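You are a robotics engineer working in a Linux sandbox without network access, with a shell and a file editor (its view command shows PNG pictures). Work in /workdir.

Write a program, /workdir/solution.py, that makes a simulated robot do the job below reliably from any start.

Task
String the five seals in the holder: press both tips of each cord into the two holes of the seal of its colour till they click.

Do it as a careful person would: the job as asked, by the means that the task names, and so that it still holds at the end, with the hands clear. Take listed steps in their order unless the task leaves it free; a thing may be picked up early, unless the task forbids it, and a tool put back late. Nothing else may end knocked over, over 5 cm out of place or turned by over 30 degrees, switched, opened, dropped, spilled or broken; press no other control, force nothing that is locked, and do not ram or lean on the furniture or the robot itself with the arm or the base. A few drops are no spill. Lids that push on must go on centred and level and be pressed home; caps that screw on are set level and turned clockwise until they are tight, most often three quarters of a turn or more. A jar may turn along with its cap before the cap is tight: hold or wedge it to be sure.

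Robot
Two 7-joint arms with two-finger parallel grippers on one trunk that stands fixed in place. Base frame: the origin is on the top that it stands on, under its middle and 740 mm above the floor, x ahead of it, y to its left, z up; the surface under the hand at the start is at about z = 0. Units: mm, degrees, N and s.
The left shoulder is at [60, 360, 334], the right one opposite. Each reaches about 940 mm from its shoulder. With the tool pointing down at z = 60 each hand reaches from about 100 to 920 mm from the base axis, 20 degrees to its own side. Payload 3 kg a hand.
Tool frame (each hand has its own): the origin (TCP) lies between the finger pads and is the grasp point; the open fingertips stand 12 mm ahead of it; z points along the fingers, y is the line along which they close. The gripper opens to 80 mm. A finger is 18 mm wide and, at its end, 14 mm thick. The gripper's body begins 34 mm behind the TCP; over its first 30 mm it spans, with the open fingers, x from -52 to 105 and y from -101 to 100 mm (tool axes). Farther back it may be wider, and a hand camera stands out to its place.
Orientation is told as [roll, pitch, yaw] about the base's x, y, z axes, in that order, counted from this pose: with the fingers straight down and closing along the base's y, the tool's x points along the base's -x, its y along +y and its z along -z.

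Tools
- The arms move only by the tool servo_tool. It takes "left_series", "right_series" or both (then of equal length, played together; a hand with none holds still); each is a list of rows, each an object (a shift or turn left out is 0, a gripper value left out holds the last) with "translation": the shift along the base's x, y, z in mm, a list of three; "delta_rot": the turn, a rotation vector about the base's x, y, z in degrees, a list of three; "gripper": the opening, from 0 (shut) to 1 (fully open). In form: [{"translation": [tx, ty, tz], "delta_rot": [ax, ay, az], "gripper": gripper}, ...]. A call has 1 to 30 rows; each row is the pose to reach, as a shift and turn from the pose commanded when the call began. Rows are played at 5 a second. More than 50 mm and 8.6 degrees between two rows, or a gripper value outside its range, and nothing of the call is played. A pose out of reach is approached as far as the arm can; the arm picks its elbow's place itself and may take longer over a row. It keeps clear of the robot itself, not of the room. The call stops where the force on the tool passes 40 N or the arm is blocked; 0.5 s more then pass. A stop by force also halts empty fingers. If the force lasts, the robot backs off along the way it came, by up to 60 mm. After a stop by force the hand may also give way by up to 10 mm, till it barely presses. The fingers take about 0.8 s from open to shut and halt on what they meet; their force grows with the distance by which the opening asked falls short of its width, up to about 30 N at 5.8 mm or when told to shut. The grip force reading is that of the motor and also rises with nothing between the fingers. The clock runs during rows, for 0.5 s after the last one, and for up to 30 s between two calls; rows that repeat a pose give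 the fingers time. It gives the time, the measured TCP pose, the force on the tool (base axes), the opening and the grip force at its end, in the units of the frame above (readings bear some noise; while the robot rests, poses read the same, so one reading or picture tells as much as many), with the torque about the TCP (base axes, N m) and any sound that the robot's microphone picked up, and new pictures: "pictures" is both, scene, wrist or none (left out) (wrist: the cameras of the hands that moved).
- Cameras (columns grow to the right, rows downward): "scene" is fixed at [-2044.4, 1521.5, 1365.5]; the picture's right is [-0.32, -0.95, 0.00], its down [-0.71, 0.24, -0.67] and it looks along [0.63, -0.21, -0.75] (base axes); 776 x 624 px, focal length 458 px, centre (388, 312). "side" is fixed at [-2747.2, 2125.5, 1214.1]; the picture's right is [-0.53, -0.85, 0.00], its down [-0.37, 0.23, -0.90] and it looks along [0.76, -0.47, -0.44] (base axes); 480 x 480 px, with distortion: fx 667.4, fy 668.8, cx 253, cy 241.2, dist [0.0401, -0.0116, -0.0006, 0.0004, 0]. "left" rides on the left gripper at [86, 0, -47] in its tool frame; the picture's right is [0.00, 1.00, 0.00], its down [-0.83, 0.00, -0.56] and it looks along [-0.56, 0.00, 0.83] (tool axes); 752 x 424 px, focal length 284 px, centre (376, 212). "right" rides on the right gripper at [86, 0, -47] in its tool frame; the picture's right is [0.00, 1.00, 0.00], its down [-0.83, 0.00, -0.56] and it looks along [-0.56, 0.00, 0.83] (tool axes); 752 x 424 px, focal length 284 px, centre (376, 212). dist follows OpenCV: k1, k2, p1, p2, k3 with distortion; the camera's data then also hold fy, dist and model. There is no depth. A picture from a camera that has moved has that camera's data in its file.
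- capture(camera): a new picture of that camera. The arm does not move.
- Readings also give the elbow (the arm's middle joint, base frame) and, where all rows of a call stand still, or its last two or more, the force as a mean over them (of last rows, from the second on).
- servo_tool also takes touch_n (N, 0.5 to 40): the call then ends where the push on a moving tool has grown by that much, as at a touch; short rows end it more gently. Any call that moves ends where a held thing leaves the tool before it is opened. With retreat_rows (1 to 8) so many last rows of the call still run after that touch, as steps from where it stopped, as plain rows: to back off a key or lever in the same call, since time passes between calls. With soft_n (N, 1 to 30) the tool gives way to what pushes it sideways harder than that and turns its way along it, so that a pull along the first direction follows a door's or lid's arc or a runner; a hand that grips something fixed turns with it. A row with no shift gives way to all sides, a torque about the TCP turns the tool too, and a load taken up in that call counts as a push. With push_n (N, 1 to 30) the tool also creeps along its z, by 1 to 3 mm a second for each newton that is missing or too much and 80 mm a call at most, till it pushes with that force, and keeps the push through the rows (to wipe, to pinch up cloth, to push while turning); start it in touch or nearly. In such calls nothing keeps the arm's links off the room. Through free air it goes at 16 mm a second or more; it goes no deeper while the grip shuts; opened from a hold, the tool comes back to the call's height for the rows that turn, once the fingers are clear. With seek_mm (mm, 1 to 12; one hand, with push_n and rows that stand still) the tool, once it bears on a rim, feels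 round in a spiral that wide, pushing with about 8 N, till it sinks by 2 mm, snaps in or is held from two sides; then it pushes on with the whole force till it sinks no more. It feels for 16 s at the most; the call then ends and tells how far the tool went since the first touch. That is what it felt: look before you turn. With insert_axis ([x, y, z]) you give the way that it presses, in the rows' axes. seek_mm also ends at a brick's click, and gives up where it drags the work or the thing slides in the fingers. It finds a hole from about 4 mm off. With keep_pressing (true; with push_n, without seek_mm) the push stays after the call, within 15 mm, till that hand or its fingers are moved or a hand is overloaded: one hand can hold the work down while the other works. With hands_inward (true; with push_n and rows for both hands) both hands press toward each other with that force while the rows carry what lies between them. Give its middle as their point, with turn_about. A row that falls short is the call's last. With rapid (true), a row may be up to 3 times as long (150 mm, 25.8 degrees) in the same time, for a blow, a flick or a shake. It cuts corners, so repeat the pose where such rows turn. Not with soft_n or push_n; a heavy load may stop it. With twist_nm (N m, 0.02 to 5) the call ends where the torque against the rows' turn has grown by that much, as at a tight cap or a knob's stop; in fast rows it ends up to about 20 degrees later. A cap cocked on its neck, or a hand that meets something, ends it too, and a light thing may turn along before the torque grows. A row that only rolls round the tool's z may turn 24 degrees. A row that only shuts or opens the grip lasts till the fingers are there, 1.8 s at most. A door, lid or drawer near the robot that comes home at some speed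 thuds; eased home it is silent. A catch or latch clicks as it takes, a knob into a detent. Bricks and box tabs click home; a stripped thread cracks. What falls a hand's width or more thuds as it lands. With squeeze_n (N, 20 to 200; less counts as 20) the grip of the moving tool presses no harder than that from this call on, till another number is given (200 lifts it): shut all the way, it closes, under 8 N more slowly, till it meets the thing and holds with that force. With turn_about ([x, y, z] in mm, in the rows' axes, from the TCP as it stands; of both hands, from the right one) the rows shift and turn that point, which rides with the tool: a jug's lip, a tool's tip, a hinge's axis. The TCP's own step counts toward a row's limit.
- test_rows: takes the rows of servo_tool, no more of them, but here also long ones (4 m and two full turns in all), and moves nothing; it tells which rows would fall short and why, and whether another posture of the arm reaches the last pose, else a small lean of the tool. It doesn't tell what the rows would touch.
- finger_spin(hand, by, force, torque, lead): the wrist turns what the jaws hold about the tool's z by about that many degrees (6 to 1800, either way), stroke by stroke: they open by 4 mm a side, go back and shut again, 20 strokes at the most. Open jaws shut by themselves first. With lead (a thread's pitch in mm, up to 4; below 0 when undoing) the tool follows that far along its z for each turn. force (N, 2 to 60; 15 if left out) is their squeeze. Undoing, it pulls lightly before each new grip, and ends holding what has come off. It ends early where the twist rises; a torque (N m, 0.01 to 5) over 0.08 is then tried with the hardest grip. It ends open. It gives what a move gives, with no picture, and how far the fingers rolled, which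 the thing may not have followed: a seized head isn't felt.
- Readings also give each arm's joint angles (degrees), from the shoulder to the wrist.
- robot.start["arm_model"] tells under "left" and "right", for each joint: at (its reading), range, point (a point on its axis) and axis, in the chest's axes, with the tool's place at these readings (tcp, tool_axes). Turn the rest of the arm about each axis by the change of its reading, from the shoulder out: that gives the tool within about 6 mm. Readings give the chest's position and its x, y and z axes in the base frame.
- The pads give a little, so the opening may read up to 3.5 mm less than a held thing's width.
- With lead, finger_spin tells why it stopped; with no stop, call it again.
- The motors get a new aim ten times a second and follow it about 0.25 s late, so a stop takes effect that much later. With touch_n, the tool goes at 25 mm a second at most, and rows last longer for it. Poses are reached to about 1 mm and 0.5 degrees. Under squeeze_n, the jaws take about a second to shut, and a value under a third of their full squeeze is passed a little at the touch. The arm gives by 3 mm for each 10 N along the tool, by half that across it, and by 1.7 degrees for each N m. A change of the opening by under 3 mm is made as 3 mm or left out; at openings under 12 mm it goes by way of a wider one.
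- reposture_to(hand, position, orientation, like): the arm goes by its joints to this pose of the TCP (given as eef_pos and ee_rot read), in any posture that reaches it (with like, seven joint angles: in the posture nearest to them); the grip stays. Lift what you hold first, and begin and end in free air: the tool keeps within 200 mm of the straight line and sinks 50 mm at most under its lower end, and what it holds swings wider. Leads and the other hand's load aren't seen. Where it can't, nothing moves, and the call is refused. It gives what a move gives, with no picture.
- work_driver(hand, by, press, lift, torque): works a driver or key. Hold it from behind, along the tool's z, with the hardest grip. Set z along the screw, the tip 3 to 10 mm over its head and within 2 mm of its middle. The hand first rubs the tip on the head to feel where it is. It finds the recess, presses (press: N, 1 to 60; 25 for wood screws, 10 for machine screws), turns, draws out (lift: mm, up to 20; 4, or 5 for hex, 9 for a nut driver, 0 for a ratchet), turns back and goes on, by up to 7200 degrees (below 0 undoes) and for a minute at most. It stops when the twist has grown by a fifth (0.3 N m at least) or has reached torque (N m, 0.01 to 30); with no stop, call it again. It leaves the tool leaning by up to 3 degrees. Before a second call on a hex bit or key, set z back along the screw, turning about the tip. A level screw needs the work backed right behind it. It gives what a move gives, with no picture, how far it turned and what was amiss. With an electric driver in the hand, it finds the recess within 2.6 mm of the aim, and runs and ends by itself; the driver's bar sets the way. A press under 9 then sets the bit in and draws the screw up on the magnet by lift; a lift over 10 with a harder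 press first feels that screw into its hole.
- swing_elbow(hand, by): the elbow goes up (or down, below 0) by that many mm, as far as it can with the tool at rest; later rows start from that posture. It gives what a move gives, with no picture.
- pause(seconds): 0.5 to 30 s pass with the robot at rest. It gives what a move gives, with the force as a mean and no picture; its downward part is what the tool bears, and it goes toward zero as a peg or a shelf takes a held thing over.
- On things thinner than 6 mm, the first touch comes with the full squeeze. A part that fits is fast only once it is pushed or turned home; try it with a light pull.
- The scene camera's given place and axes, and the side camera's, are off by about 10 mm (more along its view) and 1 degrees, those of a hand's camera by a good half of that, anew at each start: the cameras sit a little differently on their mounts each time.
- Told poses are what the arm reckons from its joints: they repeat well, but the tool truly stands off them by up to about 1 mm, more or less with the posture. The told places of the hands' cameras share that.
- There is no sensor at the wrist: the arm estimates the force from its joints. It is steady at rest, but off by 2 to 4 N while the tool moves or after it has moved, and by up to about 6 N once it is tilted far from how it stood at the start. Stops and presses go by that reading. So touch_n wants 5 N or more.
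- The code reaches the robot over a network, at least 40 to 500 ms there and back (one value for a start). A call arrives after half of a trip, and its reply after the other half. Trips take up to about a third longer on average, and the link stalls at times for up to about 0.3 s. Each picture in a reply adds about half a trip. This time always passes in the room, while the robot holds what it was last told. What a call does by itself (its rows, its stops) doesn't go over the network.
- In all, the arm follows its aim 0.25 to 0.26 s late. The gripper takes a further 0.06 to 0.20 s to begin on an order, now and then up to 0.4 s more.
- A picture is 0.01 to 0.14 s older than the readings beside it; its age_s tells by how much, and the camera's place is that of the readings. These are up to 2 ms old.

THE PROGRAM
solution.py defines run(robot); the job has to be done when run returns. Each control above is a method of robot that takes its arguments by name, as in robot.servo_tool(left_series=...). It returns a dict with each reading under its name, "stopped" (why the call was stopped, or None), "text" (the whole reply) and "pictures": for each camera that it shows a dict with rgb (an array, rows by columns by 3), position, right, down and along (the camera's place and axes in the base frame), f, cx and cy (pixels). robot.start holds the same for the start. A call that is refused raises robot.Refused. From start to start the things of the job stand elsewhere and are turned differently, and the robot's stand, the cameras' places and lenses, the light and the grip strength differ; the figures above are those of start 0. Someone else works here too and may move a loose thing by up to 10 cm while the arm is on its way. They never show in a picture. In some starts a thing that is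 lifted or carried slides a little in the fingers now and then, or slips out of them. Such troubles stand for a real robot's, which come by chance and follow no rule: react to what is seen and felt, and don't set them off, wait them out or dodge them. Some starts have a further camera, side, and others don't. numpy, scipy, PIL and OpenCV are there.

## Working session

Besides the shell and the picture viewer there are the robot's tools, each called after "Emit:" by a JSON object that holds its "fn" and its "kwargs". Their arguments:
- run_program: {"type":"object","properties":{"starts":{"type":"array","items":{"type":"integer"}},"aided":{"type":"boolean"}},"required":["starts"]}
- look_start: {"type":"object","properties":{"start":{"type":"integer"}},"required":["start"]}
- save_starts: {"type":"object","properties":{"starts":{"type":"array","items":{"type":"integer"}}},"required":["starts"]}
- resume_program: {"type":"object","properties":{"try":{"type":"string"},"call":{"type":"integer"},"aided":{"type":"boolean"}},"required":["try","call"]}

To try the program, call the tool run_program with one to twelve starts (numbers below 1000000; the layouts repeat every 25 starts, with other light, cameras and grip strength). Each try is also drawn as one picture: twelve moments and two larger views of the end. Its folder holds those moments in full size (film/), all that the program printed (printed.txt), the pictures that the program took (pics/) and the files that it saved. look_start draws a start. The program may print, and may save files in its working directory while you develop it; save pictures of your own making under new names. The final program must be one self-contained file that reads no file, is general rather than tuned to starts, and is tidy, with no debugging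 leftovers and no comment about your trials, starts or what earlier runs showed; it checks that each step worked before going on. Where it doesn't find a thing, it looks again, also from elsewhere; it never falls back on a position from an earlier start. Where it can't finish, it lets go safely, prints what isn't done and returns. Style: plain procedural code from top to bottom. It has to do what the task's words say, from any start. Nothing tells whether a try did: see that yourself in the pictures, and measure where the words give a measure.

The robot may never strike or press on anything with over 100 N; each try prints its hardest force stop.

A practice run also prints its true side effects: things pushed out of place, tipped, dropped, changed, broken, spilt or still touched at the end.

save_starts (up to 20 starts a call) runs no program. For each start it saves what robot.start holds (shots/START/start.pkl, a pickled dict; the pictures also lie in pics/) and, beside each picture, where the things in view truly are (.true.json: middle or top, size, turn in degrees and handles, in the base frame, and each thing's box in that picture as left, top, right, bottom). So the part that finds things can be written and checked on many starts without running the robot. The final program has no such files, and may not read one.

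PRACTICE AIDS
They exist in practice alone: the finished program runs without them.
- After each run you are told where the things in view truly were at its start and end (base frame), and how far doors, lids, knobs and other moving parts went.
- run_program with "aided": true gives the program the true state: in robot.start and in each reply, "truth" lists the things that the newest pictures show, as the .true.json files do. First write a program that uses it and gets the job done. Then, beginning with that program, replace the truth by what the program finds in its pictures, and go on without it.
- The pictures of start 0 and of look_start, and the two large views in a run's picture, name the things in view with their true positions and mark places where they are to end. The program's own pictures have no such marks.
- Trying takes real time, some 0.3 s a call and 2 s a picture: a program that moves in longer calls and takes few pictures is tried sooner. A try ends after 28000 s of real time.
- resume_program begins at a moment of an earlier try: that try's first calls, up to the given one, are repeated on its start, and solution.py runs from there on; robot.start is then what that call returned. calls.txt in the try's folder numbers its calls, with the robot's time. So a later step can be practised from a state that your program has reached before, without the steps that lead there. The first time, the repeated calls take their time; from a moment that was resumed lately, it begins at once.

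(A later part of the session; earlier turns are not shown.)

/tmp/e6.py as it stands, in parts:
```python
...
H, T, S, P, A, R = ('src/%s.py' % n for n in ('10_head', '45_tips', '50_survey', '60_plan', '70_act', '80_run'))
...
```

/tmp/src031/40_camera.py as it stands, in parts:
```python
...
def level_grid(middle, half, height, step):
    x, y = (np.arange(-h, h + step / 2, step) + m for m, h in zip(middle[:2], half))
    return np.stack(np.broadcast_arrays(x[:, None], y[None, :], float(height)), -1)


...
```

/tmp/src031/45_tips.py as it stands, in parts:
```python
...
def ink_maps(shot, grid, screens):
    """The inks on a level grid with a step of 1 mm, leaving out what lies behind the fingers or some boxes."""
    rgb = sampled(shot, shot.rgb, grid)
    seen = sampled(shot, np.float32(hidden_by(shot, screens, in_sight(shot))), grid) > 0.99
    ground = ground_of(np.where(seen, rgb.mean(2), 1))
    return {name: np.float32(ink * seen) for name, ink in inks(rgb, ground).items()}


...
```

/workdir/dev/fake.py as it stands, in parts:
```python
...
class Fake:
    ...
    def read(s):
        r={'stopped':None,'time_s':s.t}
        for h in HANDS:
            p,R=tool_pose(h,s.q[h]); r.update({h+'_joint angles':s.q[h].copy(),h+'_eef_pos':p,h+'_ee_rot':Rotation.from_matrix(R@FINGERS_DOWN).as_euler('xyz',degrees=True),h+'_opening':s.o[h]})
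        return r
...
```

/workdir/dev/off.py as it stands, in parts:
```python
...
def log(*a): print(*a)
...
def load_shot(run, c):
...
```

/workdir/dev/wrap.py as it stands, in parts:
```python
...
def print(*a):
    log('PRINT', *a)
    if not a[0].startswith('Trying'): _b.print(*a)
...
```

View /tmp/v.png

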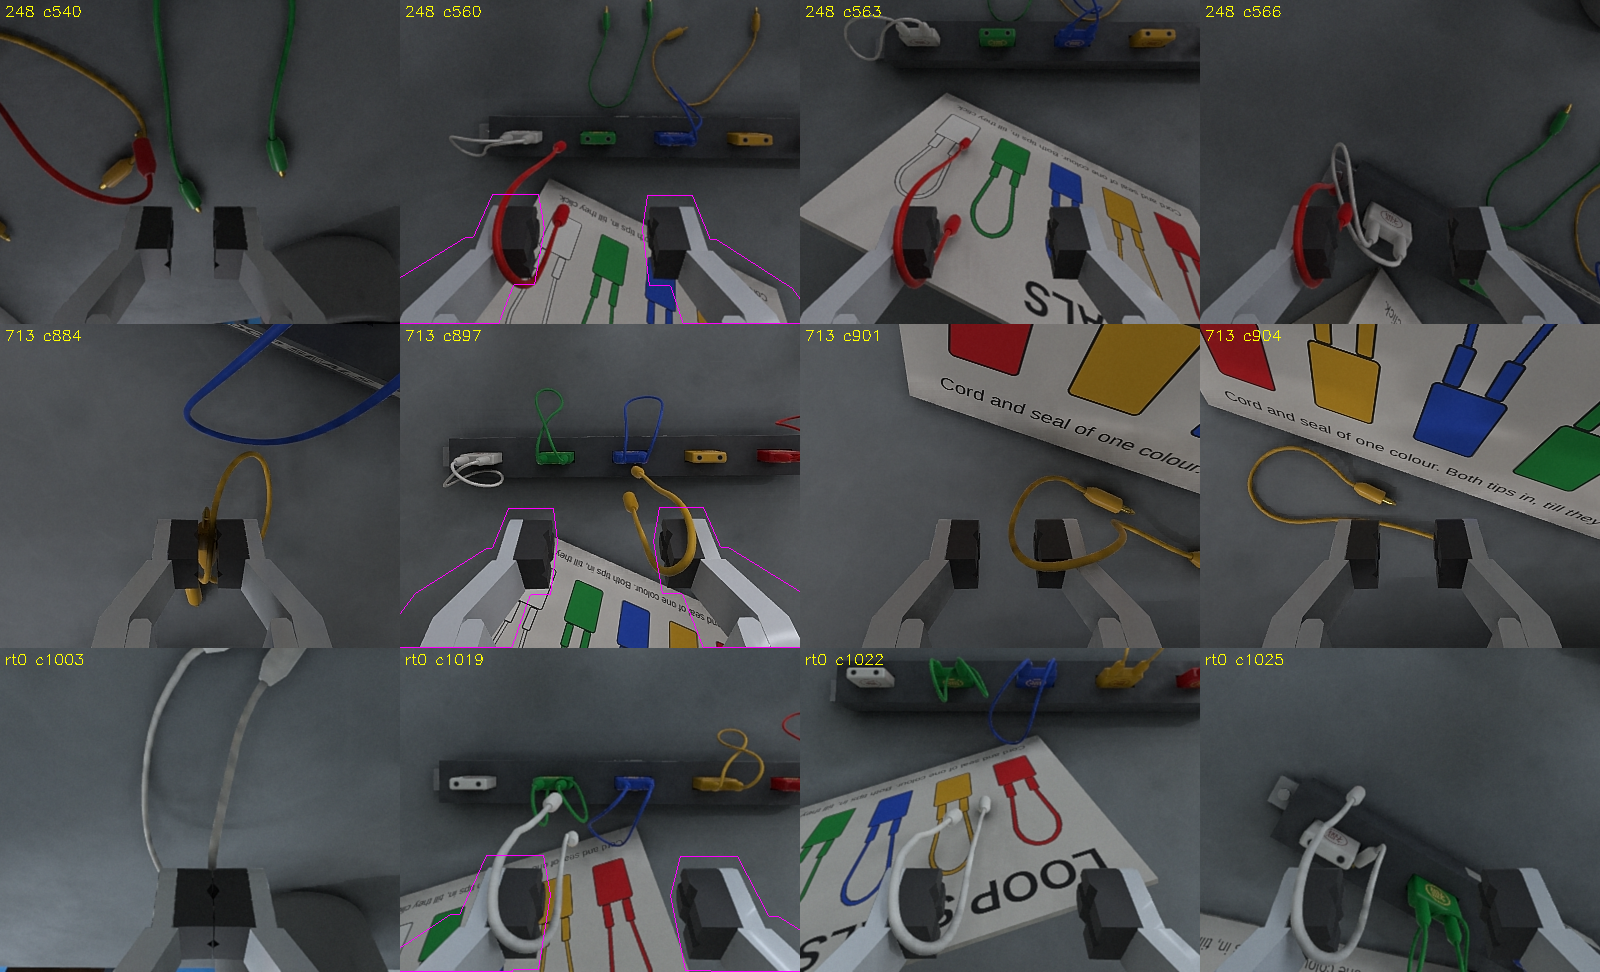

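```bash
cd /workdir && cat > /tmp/t.py <<'E'
exec(open('/workdir/dev/off.py').read())
from multiprocessing import Pool
def one(d):
    run = os.path.basename(d); out = []; last = None
    for l in open(d + '/log.txt').read().split('\n'):
        if ' STEP ' in l: colour, kind = l.split()[3:5]
        if ' lay ' in l: last = np.array(re.findall(r'\[(.*?)\]', l)[0].split(), float)
        if ' open ' in l and last is not None:
            c = int(l.split()[1][1:]); s = load_shot(run, c)
            ink = ink_maps(s, level_grid(last, (80, 80), 4, 1), [])[colour]
            out.append((round(float(ink[35:-35, 35:-35].sum())), run, c, colour, kind)); last = None
    return out
with Pool(4) as p: R = sum(p.map(one, [d for d in sorted(glob.glob('/workdir/runs/0*')) if os.path.basename(d)[:3] >= '022' and os.path.exists(d + '/log.txt') and glob.glob(d + '/shot*')] + ['/workdir/runs/021_start0']), [])
R.sort(); print(len(R), np.percentile([r[0] for r in R], [2, 5, 25, 50]))
for r in R[:22]: print(r)
E
timeout 550 python3 /tmp/t.py; grep -l "job.*pkl" dev/exp*.py dev/*.py | sort -u | tr '\n' ' '; cat dev/exp9.py | head -30
```

```text
1280 [142.1 167.9 213.  250. ]
(0, '021_start0', 823, 'white', 'pull')
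(0, '021_start0', 900, 'white', 'pull')
(0, '021_start0', 978, 'white', 'pull')
(0, '021_start0', 1019, 'white', 'pull')
(0, '026_start174', 1338, 'white', 'pull')
(0, '026_start174', 1387, 'white', 'pull')
(0, '026_start174', 1436, 'white', 'pull')
(0, '027_start247', 867, 'green', 'move')
(0, '027_start248', 372, 'gold', 'move')
(0, '027_start248', 560, 'red', 'move')
(0, '029_start505', 323, 'white', 'move')
(0, '029_start521', 112, 'blue', 'press')
(0, '031_start713', 897, 'gold', 'move')
(0, '031_start713', 998, 'gold', 'pull')
(0, '031_start713', 1046, 'gold', 'pull')
(0, '031_start713', 1130, 'gold', 'pull')
(8, '026_start188', 1622, 'white', 'pull')
(22, '028_start523', 375, 'gold', 'move')
(30, '026_start189', 653, 'blue', 'move')
(89, '026_start188', 1214, 'white', 'pull')
(97, '028_start502', 130, 'green', 'move')
(122, '031_start718', 651, 'green', 'move')
dev/gapset.py dev/off.py dev/ways.py dev/wrap.py # every press stops short of the click, so that the tail press and its way out are tried
_bear_down, _sinks_in = bear_down, sinks_in
def sinks_in(job, mouth):
    job.short = mouth[2] - 4.2
    try: return _sinks_in(job, mouth)
    finally: job.short = None
def bear_down(job, force, floor, step=1.5):
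    if getattr(job, 'short', None): floor = np.append(floor[:2], max(floor[2], job.short))
    return _bear_down(job, force, floor, step)
```

```bash
cd /workdir && ls && ls src dev && wc -l src/*.py && cat dev/build.sh && diff -rq src /tmp/src031
```

```text
__pycache__
dev
pics
runs
shots
solution.py
src
start0
dev:
aims.py
base.py
build.sh
col.py
data.py
drag.py
ds.py
exp.py
exp2.py
exp3.py
exp4.py
exp5.py
exp6.py
exp7.py
exp8.py
exp9.py
fake.py
fin.py
frompics.py
gapset.py
heldpics.py
kin.py
last.py
layouts.pkl
lg.sh
mont.py
mounts_cam.pkl
mounts_eef.pkl
names.py
off.py
pic.py
pinches.py
probe.py
probes.py
seat.py
starts.pkl
sub.py
sum.py
tails.py
track.py
unused.py
ways.py
wrap.py

src:
10_head.py
20_kin.py
30_motion.py
40_camera.py
45_tips.py
50_survey.py
60_plan.py
70_act.py
80_run.py
   105 src/10_head.py
   220 src/20_kin.py
   235 src/30_motion.py
   141 src/40_camera.py
   261 src/45_tips.py
   271 src/50_survey.py
   270 src/60_plan.py
   357 src/70_act.py
   133 src/80_run.py
  1993 total
#!/bin/bash
cd /workdir
if [ "$1" = final ]; then cat src/*.py | grep -v '#D$' > solution.py; else cat src/*.py dev/wrap.py $@ > solution.py; fi
python3 -m py_compile solution.py && wc -l solution.py
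Files src/60_plan.py and /tmp/src031/60_plan.py differ
Files src/70_act.py and /tmp/src031/70_act.py differ
Files src/80_run.py and /tmp/src031/80_run.py differ
```

```bash
cd /workdir && diff -r /tmp/src031 src; cat src/80_run.py
```

```text
diff -r /tmp/src031/60_plan.py src/60_plan.py
46c46,48
<     """How much the cords and tips that lie near a tip are in the way of a grip."""
---
>     """How much the cords and tips that lie near a tip are in the way of a grip.
> 
>     A bare cord that lies flat is best taken with upright fingers: leaning ones catch it only with their corners."""
47a50,53
>     others = [rod(other.centre - 10 * other.way, other.centre + 11 * other.way, BARREL_RADIUS)
>               for tips in job.tips.values() for other in tips
>               if other.colour != tip.colour or np.linalg.norm(other.centre - tip.centre) > 7]
>     on_tips = 12 * (distance_to(others, finger_points(place, axes, grip.opening)).min() < 1)
50c56,57
<         return tip.cost + (distance_to([swept], tip.crowd) < 0).sum() / 6
---
>         by_corners = grip.lean != 0 and distance_to(bench_solids() + job.things['holder'], tip.centre) < 3
>         return tip.cost + on_tips + 5 * by_corners + (distance_to([swept], tip.crowd) < 0).sum() / 6
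57,60c64
<     others = [rod(other.centre - 10 * other.way, other.centre + 11 * other.way, BARREL_RADIUS)
<               for tips in job.tips.values() for other in tips
<               if other.colour != tip.colour or np.linalg.norm(other.centre - tip.centre) > 7]
<     return cords / len(along) + 12 * (distance_to(others, finger_points(place, axes, grip.opening)).min() < 1)
---
>     return cords / len(along) + on_tips
diff -r /tmp/src031/70_act.py src/70_act.py
40,41c40,41
<         place = pose(job, job.hand)[0]
<         if job.clicked or lift_force(job) > force or place[2] < floor[2]:
---
>         rest = floor - pose(job, job.hand)[0]
>         if job.clicked or lift_force(job) > force or rest[2] > -0.25:
43c43
<         reply = play(job, job.hand, [{'translation': [*np.clip(floor - place, -0.9, 0.9)[:2], -step]}])
---
>         reply = play(job, job.hand, [{'translation': np.clip(rest, [-0.9, -0.9, -step], 0.9).tolist()}])
50,52c50,56
< def shut_on(job, plan):
<     """Sets the fingers down on both sides of a tip and shuts them; job.held then tells how it sits in them."""
<     hand, tip, for_pressing = plan.hand, plan.tip, plan.grip is PRESS_GRIP
---
> def set_down(job, plan):
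>     """Lowers the open fingers round a tip; tells how much higher than reckoned they found the bench under it.
> 
>     A tip for pressing is gripped as low as can be.  Each hand feels for the bench once and then keeps just
>     off it, as fingers that shut on the bench scrape and jolt."""
>     hand, for_pressing = plan.hand, plan.grip is PRESS_GRIP
>     on_bench = for_pressing and finger_points(plan.place, plan.axes, 0)[:, 2].min() < 0.5
60c64,65
<         bear_down(job, lift_force(job) + 3, plan.place - 1.8 * UP, 1.0)
---
>         floor = job.bench[hand] + 0.5 if on_bench and hand in job.bench else -2.0
>         bear_down(job, lift_force(job) + 3, plan.place + floor * UP, 1.0)
62c67,68
<     under_tip = tip.centre[2] - finger_points(*pose(job, hand), 0)[:, 2].min()
---
>     under_tip = plan.tip.centre[2] - finger_points(*pose(job, hand), 0)[:, 2].min()
>     job.high = '%.1f' % high + (' gap %.2f' % (high - job.bench[hand]) if on_bench and hand in job.bench else '')  #D
65a72,80
>     if on_bench and -1.2 < high < 0.3:
>         job.bench.setdefault(hand, high)
>     return job.bench.get(hand, 0.0) if on_bench else 0.0
> 
> 
> def shut_on(job, plan):
>     """Sets the fingers down on both sides of a tip and shuts them; job.held then tells how it sits in them."""
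>     hand, tip = plan.hand, plan.tip
>     bench = set_down(job, plan)
67c82
<     log('gripped', '%.1f' % high, pose(job, hand)[0] - plan.place, job.now[hand + '_opening'], vars(job).pop('trace', ''))  #D
---
>     log('gripped', job.high, pose(job, hand)[0] - plan.place, job.now[hand + '_opening'], vars(job).pop('trace', ''))  #D
71,72c86
<     felt_bench = for_pressing and tip.centre[2] < 2 * BARREL_RADIUS
<     job.held = in_hand(tip, place - felt_bench * min(high, 1.2) * UP, axes)
---
>     job.held = in_hand(tip, place - bench * UP, axes)
119c133,135
<     """Finds a grip on a step's bare cord, for when its tips cannot be taken."""
---
>     """Finds a grip on a step's bare cord, for when its tips cannot be taken.
> 
>     The fingers cannot feel so thin a thing: if the cord still lies there afterwards, the grip has missed."""
126a143
>     job.missed.append((plan.tip.centre, plan.grip))
diff -r /tmp/src031/80_run.py src/80_run.py
9c9
<                            missed=[], last_shot={}, barred={hand: [] for hand in HANDS},
---
>                            missed=[], last_shot={}, bench={}, barred={hand: [] for hand in HANDS},
# ---------------------------------------------------------------- the job

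def new_job(robot):
    """What is known at the start: till they are seen, the holder and the chart may stand anywhere along the bench."""
    things = {'holder': [box([280, 0, 0], [60, 300, SEAL_TOP + 4])], 'seals': [], 'wall': end_wall_solids(90),
              'chart': chart_solids(np.array([310.0, 0, 0]), 0, 420) + [box([540, 0, 0], [100, 420, 182])]}
    return SimpleNamespace(robot=robot, now=dict(robot.start), hand=None, held=None, things=things, board=[],
                           mount={hand: np.zeros(6) for hand in HANDS}, holes={}, tips={}, ink=None, breaks=None,
                           missed=[], last_shot={}, bench={}, barred={hand: [] for hand in HANDS},
                           grid=level_grid(MAP_MIDDLE, MAP_HALF, BARREL_RADIUS, 1), dice=np.random.default_rng(0),
                           filled={colour: [] for colour in COLOURS}, laid={colour: [] for colour in COLOURS},
                           setbacks=dict.fromkeys(COLOURS, 0), pulls=dict.fromkeys(COLOURS, 0),
                           clicked=False, popped=False, gaping=set(), unheard=set(), seen_home=set())


def hindrance(job, colour):
    """What speaks for leaving a cord till later: a loose cord lies on it, or its loop would hang over other tips."""
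    covered = any(over - under > PLAIN_CROSSING for over, under in crossings(job, colour))
    beneath = sum(under_loops(job, [colour], tip.centre)
                  for other in open_colours(job) if other != colour for tip in job.tips[other])
    return 30 * covered + 8 * min(beneath, 2) * (not job.filled[colour])


def choose_step(job, colours, current):
    """Stays with the cord in hand as long as that goes well; else takes the one that is easiest and safest to do."""
    steps = [plan_step(job, current)] if current in colours else []
    if not steps or not steps[0] or max(steps[0].trouble, hindrance(job, current)) > 12:
        steps += [plan_step(job, colour) for colour in colours if colour != current]
    steps = [step for step in steps if step]
    if len(steps) > 1: log('choices', [(step.colour, round(step.cost, 1), hindrance(job, step.colour)) for step in steps])  #D
    return min(steps, default=None,
               key=lambda step: step.cost + hindrance(job, step.colour) + 3 * job.setbacks[step.colour])


def do_step(job, step):
    """Carries a step out, or leaves things safe for another try; tells whether it worked."""
    attempts = [(step.pick.tip.centre, step.pick.grip)] if step.pick else []
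    try:
        pick_up(job, measured_grip(job, step) if step.pick else cord_grip(job, step))
        if step.spots:
            lay_down(job, step.spots, step.aloft, step.draped)
        else:
            press_home(job)
        return True
    except Setback as setback:
        print(f'Trying again: {setback}.')
        job.setbacks[step.colour] += 1
        job.missed += attempts
        recover(job)
        return False


def doubtful_colours(job):
    """The seals to look at from the side: where a hole shows or no click was heard, and in the end all of them."""
    return [colour for colour in COLOURS if job.filled[colour] and job.setbacks[colour] < 2 * MOST_SETBACKS
            and (colour in dict(job.gaping | job.unheard) or not (open_colours(job) or colour in job.seen_home))]


def check_seating(job, colour):
    """Looks whether the tips in a seal are home, presses again those that are not, and notes those that are gone."""
    fits = side_fits(job, colour)
    doubts = {k: ((colour, k) in job.gaping) * (1 + job.popped) + ((colour, k) in job.unheard) for k in fits}
    gone = [k for k, fit in fits.items() if max(fit) < (0.7 + 0.3 * min(doubts[k], 2)) * TIP_FIT]
    proud = [k for k, (home, out) in fits.items() if out > home + PROUD_LEAD and k not in gone]
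    job.unheard -= {(colour, k) for k in fits}
    job.seen_home.discard(colour)
    if fits and not gone and not proud:
        job.seen_home.add(colour)
    if colour not in job.seen_home or colour in dict(job.gaping):
        job.setbacks[colour] += 2
    for k in gone:
        print(f'Trying again: a {colour} tip is not in its hole.')
        job.filled[colour].remove(k)
    for k in proud:
        print(f'Trying again: a {colour} tip is not home.')
        try:
            press_again(job, colour, k)
        except Setback as setback:
            print(f'Trying again: {setback}.')


def string_seals(job):
    current, at_a_loss = None, 0
    for _ in range(MOST_STEPS):
        survey(job, [current] if current in open_colours(job) else open_colours(job))
        doubtful = doubtful_colours(job)
        for colour in doubtful:
            check_seating(job, colour)
        if doubtful:
            continue
        if not open_colours(job):
            return
        step = choose_step(job, open_colours(job), current)
        if step:
            current, at_a_loss = step.colour, 0
            log('STEP', current, 'pull' if not step.pick else 'move' if step.spots else 'press', *([step.pick.hand, step.pick.tip.centre, tuple(vars(step.pick.grip).values())[:3]] if step.pick else []), round(step.trouble, 1))  #D
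            if not do_step(job, step) and job.setbacks[current] % 3 == 0:
                current = None
        elif at_a_loss < 2:
            current, at_a_loss = None, at_a_loss + 1
            take_turn(job, OTHER[job.hand])
        else:
            raise Setback('no loose tip can be taken')


def clear_hands(job):
    for hand in HANDS:
        try:
            set_fingers(job, hand, WIDE)
            park(job, hand)
        except Setback as setback:
            print(f'The {hand} arm stays where it is: {setback}.')


def report(job):
    undone = [f'{2 - len(job.filled[colour])} {colour} tip(s) not in the seal'
              for colour in COLOURS if len(job.filled[colour]) < 2]
    undone += [f'{colour} tips not seen to be home'
               for colour in COLOURS if len(job.filled[colour]) == 2 and colour not in job.seen_home]
    print('Not done: ' + '; '.join(undone) + '.' if undone else 'All five seals are strung.')


def run(robot):
    job = new_job(robot)
    try:
        for hand in reversed(HANDS):
            shots = calibrate(job, hand)
        place_chart(job, shots[::2])
        string_seals(job)
    except Setback as setback:
        print(f'Giving up: {setback}.')
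    clear_hands(job)
    report(job)
```

```bash
cd /workdir && cat src/70_act.py
```

```text
# ---------------------------------------------------------------- handling a tip

def near_views(job, plan):
    """A posture and a tool place near a plan's hover from which its tip is in plain sight, from two sides.

    The fingers keep out of the loops of the strung seals, which they could hook on the way."""
    hand, tip, hover = plan.hand, plan.tip, plan.place + plan.lift
    turn, length, rise = np.mgrid[0:360:45, 0:76:25, 0:91:30].reshape(3, -1)
    shifts = length[:, None] * heading(azimuth_of(plan.axes[:, 1]) + turn) + rise[:, None] * UP
    q = shifted(hand, np.tile(plan.hover, (len(shifts), 1)), shifts)
    gap = np.minimum(clearances(hand, q, surroundings(job, hand), plan.opening).min(1), 2 * joint_room(q).min(1))
    shot = SimpleNamespace(**dict(vars(job.last_shot[hand]), place=hover, axes=plan.axes, opening=plan.opening))
    marks, eyes = tip.centre + np.outer([-14, -5, 5, 16], tip.way), camera_of(shot)[0] + shifts
    from_edges = cv2.distanceTransform(np.pad(in_sight(shot)[1:-1, 1:-1], 1), cv2.DIST_L2, 3)
    sight_lines = marks + (eyes[:, None] - marks) * np.linspace(0.05, 0.8, 25)[:, None, None, None]
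    margin = np.minimum(sampled(shot, from_edges, marks - shifts[:, None]).min(1),
                        3 * distance_to(job_solids(job) + mast_solids(), sight_lines).min((0, 2)))
    from_loops = distance_to(loop_solids(job, tip.colour), hover + shifts)
    merit = (1.5 * np.minimum(gap, 14) + 1.5 * np.clip(margin, 0, 16) + 0.6 * np.minimum(from_loops, 22)
             - 1000 * ((gap < 5) | (margin < 2)))
    sights, away = unit(eyes - tip.centre), np.linalg.norm(shifts, axis=1)
    spread = np.degrees(np.arccos(np.clip(sights @ sights.T, -1, 1)))
    merits = (merit - away / 16)[:, None] + merit - away / 8 + 1.5 * np.minimum(spread, 20) - 1000 * (spread < 12)
    if merits.max() < -500:
        raise Setback('there is no room to look at the tip')
    first, second = np.unravel_index(merits.argmax(), merits.shape)
    log('views', shifts[first], shifts[second], margin[[first, second]], round(spread[first, second]))  #D
    return q[first], hover + shifts[second]


def lift_force(job):
    return job.now[job.hand + '_wrist_force'][2]


def bear_down(job, force, floor, step=1.5):
    """Lowers the tool step by step toward a place, till it is there or meets a force, or till a click is heard.

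    The arm also gives sideways under a load; each step makes up for that, as a tip that leans would jam."""
    for _ in range(25):
        rest = floor - pose(job, job.hand)[0]
        if job.clicked or lift_force(job) > force or rest[2] > -0.25:
            break
        reply = play(job, job.hand, [{'translation': np.clip(rest, [-0.9, -0.9, -step], 0.9).tolist()}])
        job.trace = getattr(job, 'trace', '') + ' %.1f:%.0f' % (pose(job, job.hand)[0][2] - floor[2], lift_force(job))  #D
        job.drift = 'd%s f%s' % ((pose(job, job.hand)[0] - floor)[:2], np.round(job.now[job.hand + '_wrist_force'][:2]))  #D
        if reply['stopped']:
            break


def set_down(job, plan):
    """Lowers the open fingers round a tip; tells how much higher than reckoned they found the bench under it.

    A tip for pressing is gripped as low as can be.  Each hand feels for the bench once and then keeps just
    off it, as fingers that shut on the bench scrape and jolt."""
    hand, for_pressing = plan.hand, plan.grip is PRESS_GRIP
    on_bench = for_pressing and finger_points(plan.place, plan.axes, 0)[:, 2].min() < 0.5
    if plan.lift[:2].any():
        log('sideways', plan.lift)  #D
        glide_freely(job, hand, plan.place + plan.lift * [1, 1, 0] + 14 * UP, plan.axes)
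    glide_freely(job, hand, plan.place + 14 * UP, plan.axes)
    glide(job, hand, plan.place + (2.5 if for_pressing else 0.8) * UP, plan.axes, stride=2, touch_n=8)
    if for_pressing or plan.grip.bare:
        job.clicked = False
        floor = job.bench[hand] + 0.5 if on_bench and hand in job.bench else -2.0
        bear_down(job, lift_force(job) + 3, plan.place + floor * UP, 1.0)
    high = pose(job, hand)[0][2] - plan.place[2]
    under_tip = plan.tip.centre[2] - finger_points(*pose(job, hand), 0)[:, 2].min()
    job.high = '%.1f' % high + (' gap %.2f' % (high - job.bench[hand]) if on_bench and hand in job.bench else '')  #D
    if high > 2.0 and (for_pressing or under_tip < 0.5):
        log('high', high, vars(job).pop('trace', ''))  #D
        raise Setback('something lies under the fingers')
    if on_bench and -1.2 < high < 0.3:
        job.bench.setdefault(hand, high)
    return job.bench.get(hand, 0.0) if on_bench else 0.0


def shut_on(job, plan):
    """Sets the fingers down on both sides of a tip and shuts them; job.held then tells how it sits in them."""
    hand, tip = plan.hand, plan.tip
    bench = set_down(job, plan)
    set_fingers(job, hand, 0)
    log('gripped', job.high, pose(job, hand)[0] - plan.place, job.now[hand + '_opening'], vars(job).pop('trace', ''))  #D
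    if not plan.grip.bare and not BARREL_RADIUS < job.now[hand + '_opening'] < 2 * BARREL_RADIUS + 3:
        raise Setback(f'the fingers missed the {tip.colour} tip')
    place, axes = pose(job, hand)
    job.held = in_hand(tip, place - bench * UP, axes)
    job.held.grip = plan.grip


def check_grip(job):
    if job.now[job.hand + '_opening'] < BARREL_RADIUS and not job.held.grip.bare:
        raise Setback(f'the {job.held.colour} tip slipped out of the fingers')


def near_shots(job, plan):
    """Shots of a plan's tip: two with the hand held as for the grip, and then more from other sides."""
    with suppress(Setback):
        first, second = near_views(job, plan)
        travel(job, plan.hand, first)
        yield look(job, plan.hand)
        glide_freely(job, plan.hand, second, plan.axes)
        yield look(job, plan.hand)
    log('other views')  #D
    yield from islice(shots_round(job, plan.tip.centre), 4)


def get_ready(job, plan):
    take_turn(job, plan.hand)
    if abs(job.now[plan.hand + '_opening'] - plan.opening) > 3:
        set_fingers(job, plan.hand, plan.opening)


def measured_grip(job, step):
    """Measures a step's tip from near by, and plans the grip anew."""
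    plan = step.pick
    get_ready(job, plan)
    tip = locate_tip(job, near_shots(job, plan), plan.tip)
    if not tip:
        raise Setback(f'the {step.colour} tip is not where it was seen')
    skew = plan.grip.skew + (azimuth_of(plan.tip.way) - azimuth_of(tip.way) + 180) % 360 - 180
    unturned = SimpleNamespace(**dict(vars(plan.grip), skew=np.clip(skew, -52, 52)))
    plan.tip.centre, plan.tip.way = tip.centre, tip.way
    exact = plan_grip(job, plan.hand, tip, plan.grip, 2)
    if step.spots:
        exact = (exact or plan_moving(job, [tip], CARRY_GRIPS, step.spots, [plan.hand])
                 or plan_grip(job, plan.hand, tip, unturned, 2))
    if not exact:
        raise Setback(f'the {step.colour} tip cannot be taken as it lies')
    return exact


def cord_grip(job, step):
    """Finds a grip on a step's bare cord, for when its tips cannot be taken.

    The fingers cannot feel so thin a thing: if the cord still lies there afterwards, the grip has missed."""
    job.pulls[step.colour] += 1
    if job.filled[step.colour]:
        step.spots = [nearer_seal(job, spot) for spot in step.spots]
    plan = plan_moving(job, handles_on_cord(job, step.colour), CORD_GRIPS, step.spots, HANDS)
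    if not plan:
        raise Setback(f'the {step.colour} cord cannot be taken as it lies')
    log('pinch', plan.hand, plan.tip.centre, plan.tip.way, tuple(vars(plan.grip).values())[:3], round(plan.cost, 1))  #D
    job.missed.append((plan.tip.centre, plan.grip))
    return plan


def pick_up(job, plan):
    """Grips a tip or a cord and lifts it."""
    hand = plan.hand
    get_ready(job, plan)
    turn = np.linalg.norm(rotvec(plan.axes @ pose(job, hand)[1].T))
    swing = np.abs(plan.hover - joints(job, hand)).max()
    if turn < 15 and swing < 45 and can_glide(job, hand, plan.place + plan.lift, plan.axes):
        glide_freely(job, hand, plan.place + plan.lift, plan.axes)
    else:
        travel(job, hand, plan.hover)
    shut_on(job, plan)
    glide_freely(job, hand, plan.place + plan.lift)
    if plan.grip.bare or plan.lift[:2].any(): look(job, hand)  #D
    check_grip(job)


def corners_by_seal(job):
    """A way on which the wrist turns before the seal, where the cord is slack and hangs clear of the bench."""
    ahead = 65 if job.filled[job.held.colour] else 90
    return np.tile(job.holes[job.held.colour].mean(0) - ahead * job.back + 85 * UP, (2, 1))


def corners_aloft(job, start, end, height):
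    """A way on which the whole cord is lifted off what it lies on, and comes down slantwise where there is room."""
    others = {colour: 1 for colour in COLOURS if colour != job.held.colour}

    def crowding(place):
        cords = ink_under(job, place, 0, np.arange(-40.0, 41), np.arange(-40.0, 41), others)
        return cords + 0.5 * np.linalg.norm(place - start) + 10 * max(abs(place[1]) - 190, 0)

    middle = end + ((job.holder - end) @ job.back - 135) * job.back
    landing = min((middle + side * 125 * job.along for side in (1, -1)), key=crowding)
    return np.array([start, landing]) * [1, 1, 0] + height * UP


def carry(job, goal, corners):
    travel(job, job.hand, goal, corners)
    check_grip(job)


def lay_down(job, spots, aloft=0, draped=False):
    """Lays the held tip on the first of some spots that it can reach, without pulling at the cord's other end."""
    hand, held = job.hand, job.held
    plan = plan_laying(job, hand, held, held.grip, spots)
    if not plan:
        raise Setback(f'there is no place to lay the {held.colour} tip')
    log('lay', plan.spot.centre, round(azimuth_of(plan.spot.way)), round(plan.cost, 1), aloft, draped)  #D
    job.laid[held.colour].append(plan.spot.centre)
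    start, end = pose(job, hand)[0], plan.place + plan.lift
    corners = (start + np.outer(ROUTE_SHARES[1:3], end - start)) * [1, 1, 0] + CARRY_HEIGHT * UP
    if job.filled[held.colour]:
        if draped or np.abs(plan.hover - joints(job, hand)).max() > 60:
            corners = corners_by_seal(job)
        if draped:
            corners[0] = (start + 2 * job.holes[held.colour].mean(0)) / 3
            corners[:, 2] = 215
    elif aloft:
        corners = corners_aloft(job, start, end, aloft)
    carry(job, plan.hover, corners)
    if not held.grip.bare:
        glide_freely(job, hand, plan.place + 0.25 * plan.lift, plan.axes)
    glide(job, hand, plan.place, stride=2, touch_n=7)
    set_fingers(job, hand, max(NARROW, job.now[hand + '_opening'] + 8))
    job.held = None
    glide(job, hand, pose(job, hand)[0] + 14 * UP)
    set_fingers(job, hand, WIDE)
    glide_freely(job, hand, plan.place + PICK_LIFT if can_glide(job, hand, plan.place + PICK_LIFT, plan.axes) else end)


def sinks_in(job, mouth):
    """Lowers the held tip from a little over a tool place, and presses it in till it clicks or the grip gives.

    A pin in its hole goes on sinking as the force grows; one that stands beside the hole does not."""
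    unloaded = min(lift_force(job), 4)
    glide(job, job.hand, mouth + 1.5 * UP)
    depths = []
    for force in (5.5, 13):
        bear_down(job, unloaded + force, mouth - 4 * UP)
        depths.append(mouth[2] - pose(job, job.hand)[0][2])
    log('probe', '%.0f' % unloaded, vars(job).pop('trace', ''))  #D
    if depths[1] > min(depths[0] + 0.8, 2.2):
        bear_down(job, unloaded + 28, np.append(pose(job, job.hand)[0][:2], mouth[2] - PIN_DEPTH - 1.5))
        log('pushed', job.clicked, job.drift, vars(job).pop('trace', ''))  #D
    return job.clicked or mouth[2] - pose(job, job.hand)[0][2] > min(depths[0] + 2.5, 3.3)


def enter_hole(job, plan):
    """Feels for a hole with the held tip's pin, nearer and farther than it seems to lie, and presses the tip in."""
    hand, held = job.hand, job.held
    pin, forward = plan.axes @ (held.centre + TIP_END * held.way), np.cross(plan.axes[:, 1], UP)
    mouth = job.holes[held.colour][plan.hole] - pin
    job.clicked = False
    for ahead in PROBES:
        glide_freely(job, hand, mouth + ahead * forward + 4 * UP, plan.axes, stride=6)
        aside = seal_shift(job, look(job, hand), held.colour)
        log('above', ahead, 0, job.holes[held.colour][plan.hole] + aside, truth(job, SimpleNamespace(colour=held.colour, centre=pose(job, hand)[0] + pin + 14.5 * UP)))  #D
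        if sinks_in(job, mouth + ahead * forward + aside):
            play(job, hand, [{'translation': [0, 0, rise]} for rise in (-1, -1, 2)])
            job.holes[held.colour] = job.holes[held.colour] + ahead * forward / 2 + aside
            return
        play(job, hand, [{'translation': [0, 0, 6 + 0.25 * lift_force(job)]}])
    glide(job, hand, plan.place + plan.lift)
    raise Setback(f'the {held.colour} tip did not find its hole')


def press_tail(job, hole):
    """Drives home a tip that stands half way in its hole: the fingers, upright and shut round the cord, bear on it."""
    hand = job.hand
    facing = pose(job, hand)[1]
    for lean, swing in product((0, -10, -20, -30, -45), (0, 12, -12)):
        axes = leaning(azimuth_of(facing[:, 0]) + swing, lean)
        home = hole + (TIP_SHOULDER - TIP_TAIL) * UP - axes @ [min(-lean / 6, 7.5), 0, 12]
        if fingers_fit(job, home, axes, NARROW) and can_glide(job, hand, home + 5 * UP, axes):
            glide(job, hand, home + 10 * UP, axes)
            glide(job, hand, home + 8.5 * UP, axes)
            if np.linalg.norm(pose(job, hand)[0] - home - 8.5 * UP) < 1.8:
                break
    else:
        return
    set_fingers(job, hand, 2 * CORD_RADIUS + 1.4)
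    unloaded = min(lift_force(job), 4)
    bear_down(job, unloaded + 5, home - 4 * UP)
    play(job, hand, [{'translation': [0, 0, 2]}])
    set_fingers(job, hand, 0)
    look(job, hand)  #D
    log('tail', lean, swing, pose(job, hand)[0] - home, vars(job).pop('trace', ''), truth(job, SimpleNamespace(colour=job.colour, centre=hole + 5.5 * UP)), job.now[hand + '_opening'])  #D
    bear_down(job, unloaded + 30, home - 4 * UP)
    look(job, hand)  #D
    log('tailed', job.clicked, job.drift, vars(job).pop('trace', ''), truth(job, SimpleNamespace(colour=job.colour, centre=hole + 5.5 * UP)), job.now[hand + '_opening'])  #D
    play(job, hand, [{'translation': [0, 0, np.clip(0.2 * lift_force(job), 0.5, 5)]}])
    set_fingers(job, hand, NARROW)


def draw_back(job):
    """Draws the fingers out from under the cord of a standing tip before they rise: a tug would unseat the tip."""
    hand = job.hand
    axes = pose(job, hand)[1]
    away = heading(azimuth_of(axes[:, 0]))
    for choices in ([(32, 12), (25, 20), (12, 22)], [(25, 30), (14, 30), (0, 30)], [(7, 50), (0, 35), (0, 15)]):
        places = [pose(job, hand)[0] + back * away + rise * UP for back, rise in choices]
        glide(job, hand, next((place for place in places if can_glide(job, hand, place, axes)), places[-1]), stride=8)
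        if choices[0][1] == 50: log('drawn', round((pose(job, hand)[0] - job.holes[job.colour].mean(0)) @ away)); look(job, hand)  #D


def finish_press(job, colour, k):
    for _ in range(2):
        if not job.clicked:
            press_tail(job, job.holes[colour][k])
    if not job.clicked:
        job.unheard.add((colour, k))
    draw_back(job)


def press_home(job):
    """Presses the held tip into its seal till it clicks, and lets go of it."""
    hand, held = job.hand, job.held
    check_held(job, [look(job, hand)])
    plan = plan_press(job, hand, held)
    if not plan:
        raise Setback(f'the {held.colour} seal is out of reach')
    log('press', plan.hole, round(azimuth_of(plan.axes[:, 0])), round(plan.merit))  #D
    job.colour = held.colour  #D
    carry(job, plan.hover, corners_by_seal(job))
    shots = [look(job, hand)]
    for rise in (34, 48):
        glide_freely(job, hand, plan.place + rise * UP, plan.axes)
        shots.append(look(job, hand))
        if slide_in(shots, held)[1] > 0.8:
            break
    check_held(job, *combinations(shots, 2))
    enter_hole(job, plan)
    set_fingers(job, hand, NARROW)
    job.held = None
    job.filled[held.colour].append(plan.hole)
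    job.seen_home.discard(held.colour)
    finish_press(job, held.colour, plan.hole)


def press_again(job, colour, k):
    """Comes down on a tip that stands out of its hole, and drives it home."""
    hole = job.holes[colour][k]
    job.colour = colour  #D
    plans = [reach(job, hand, hole + 42 * UP, leaning(azimuth_of(side * job.along) + swing, 0), NARROW, PRESS_LIFT)
             for swing, side, hand in product((0, 25, -25), (1, -1), HANDS)]
    plan = max(filter(None, plans), default=None,
               key=lambda plan: plan.merit + 8 * (plan.hand == job.hand) - 15 * abs(plan.axes[:, 0] @ job.back))
    if not plan:
        raise Setback(f'the {colour} seal is out of reach')
    get_ready(job, plan)
    travel(job, plan.hand, plan.hover)
    glide(job, plan.hand, plan.place, plan.axes, stride=5, touch_n=12)
    job.clicked = False
    finish_press(job, colour, k)


def recover(job):
    """Lays down what the hand still holds, opens it and takes it off the bench."""
    hand = job.hand
    if job.held and job.now[hand + '_opening'] > 2 * CORD_RADIUS:
        try:
            lay_down(job, list(islice(resting_spots(job, job.held.colour, HANDS, None), 20)))
        except Setback:
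            glide(job, hand, pose(job, hand)[0] - 15 * UP, stride=3, touch_n=6)
    job.held = None
    set_fingers(job, hand, max(NARROW, job.now[hand + '_opening'] + 4))
    place = pose(job, hand)[0]
    if place[2] < 50:
        glide(job, hand, np.append(place[:2], 58))
    set_fingers(job, hand, NARROW)
```

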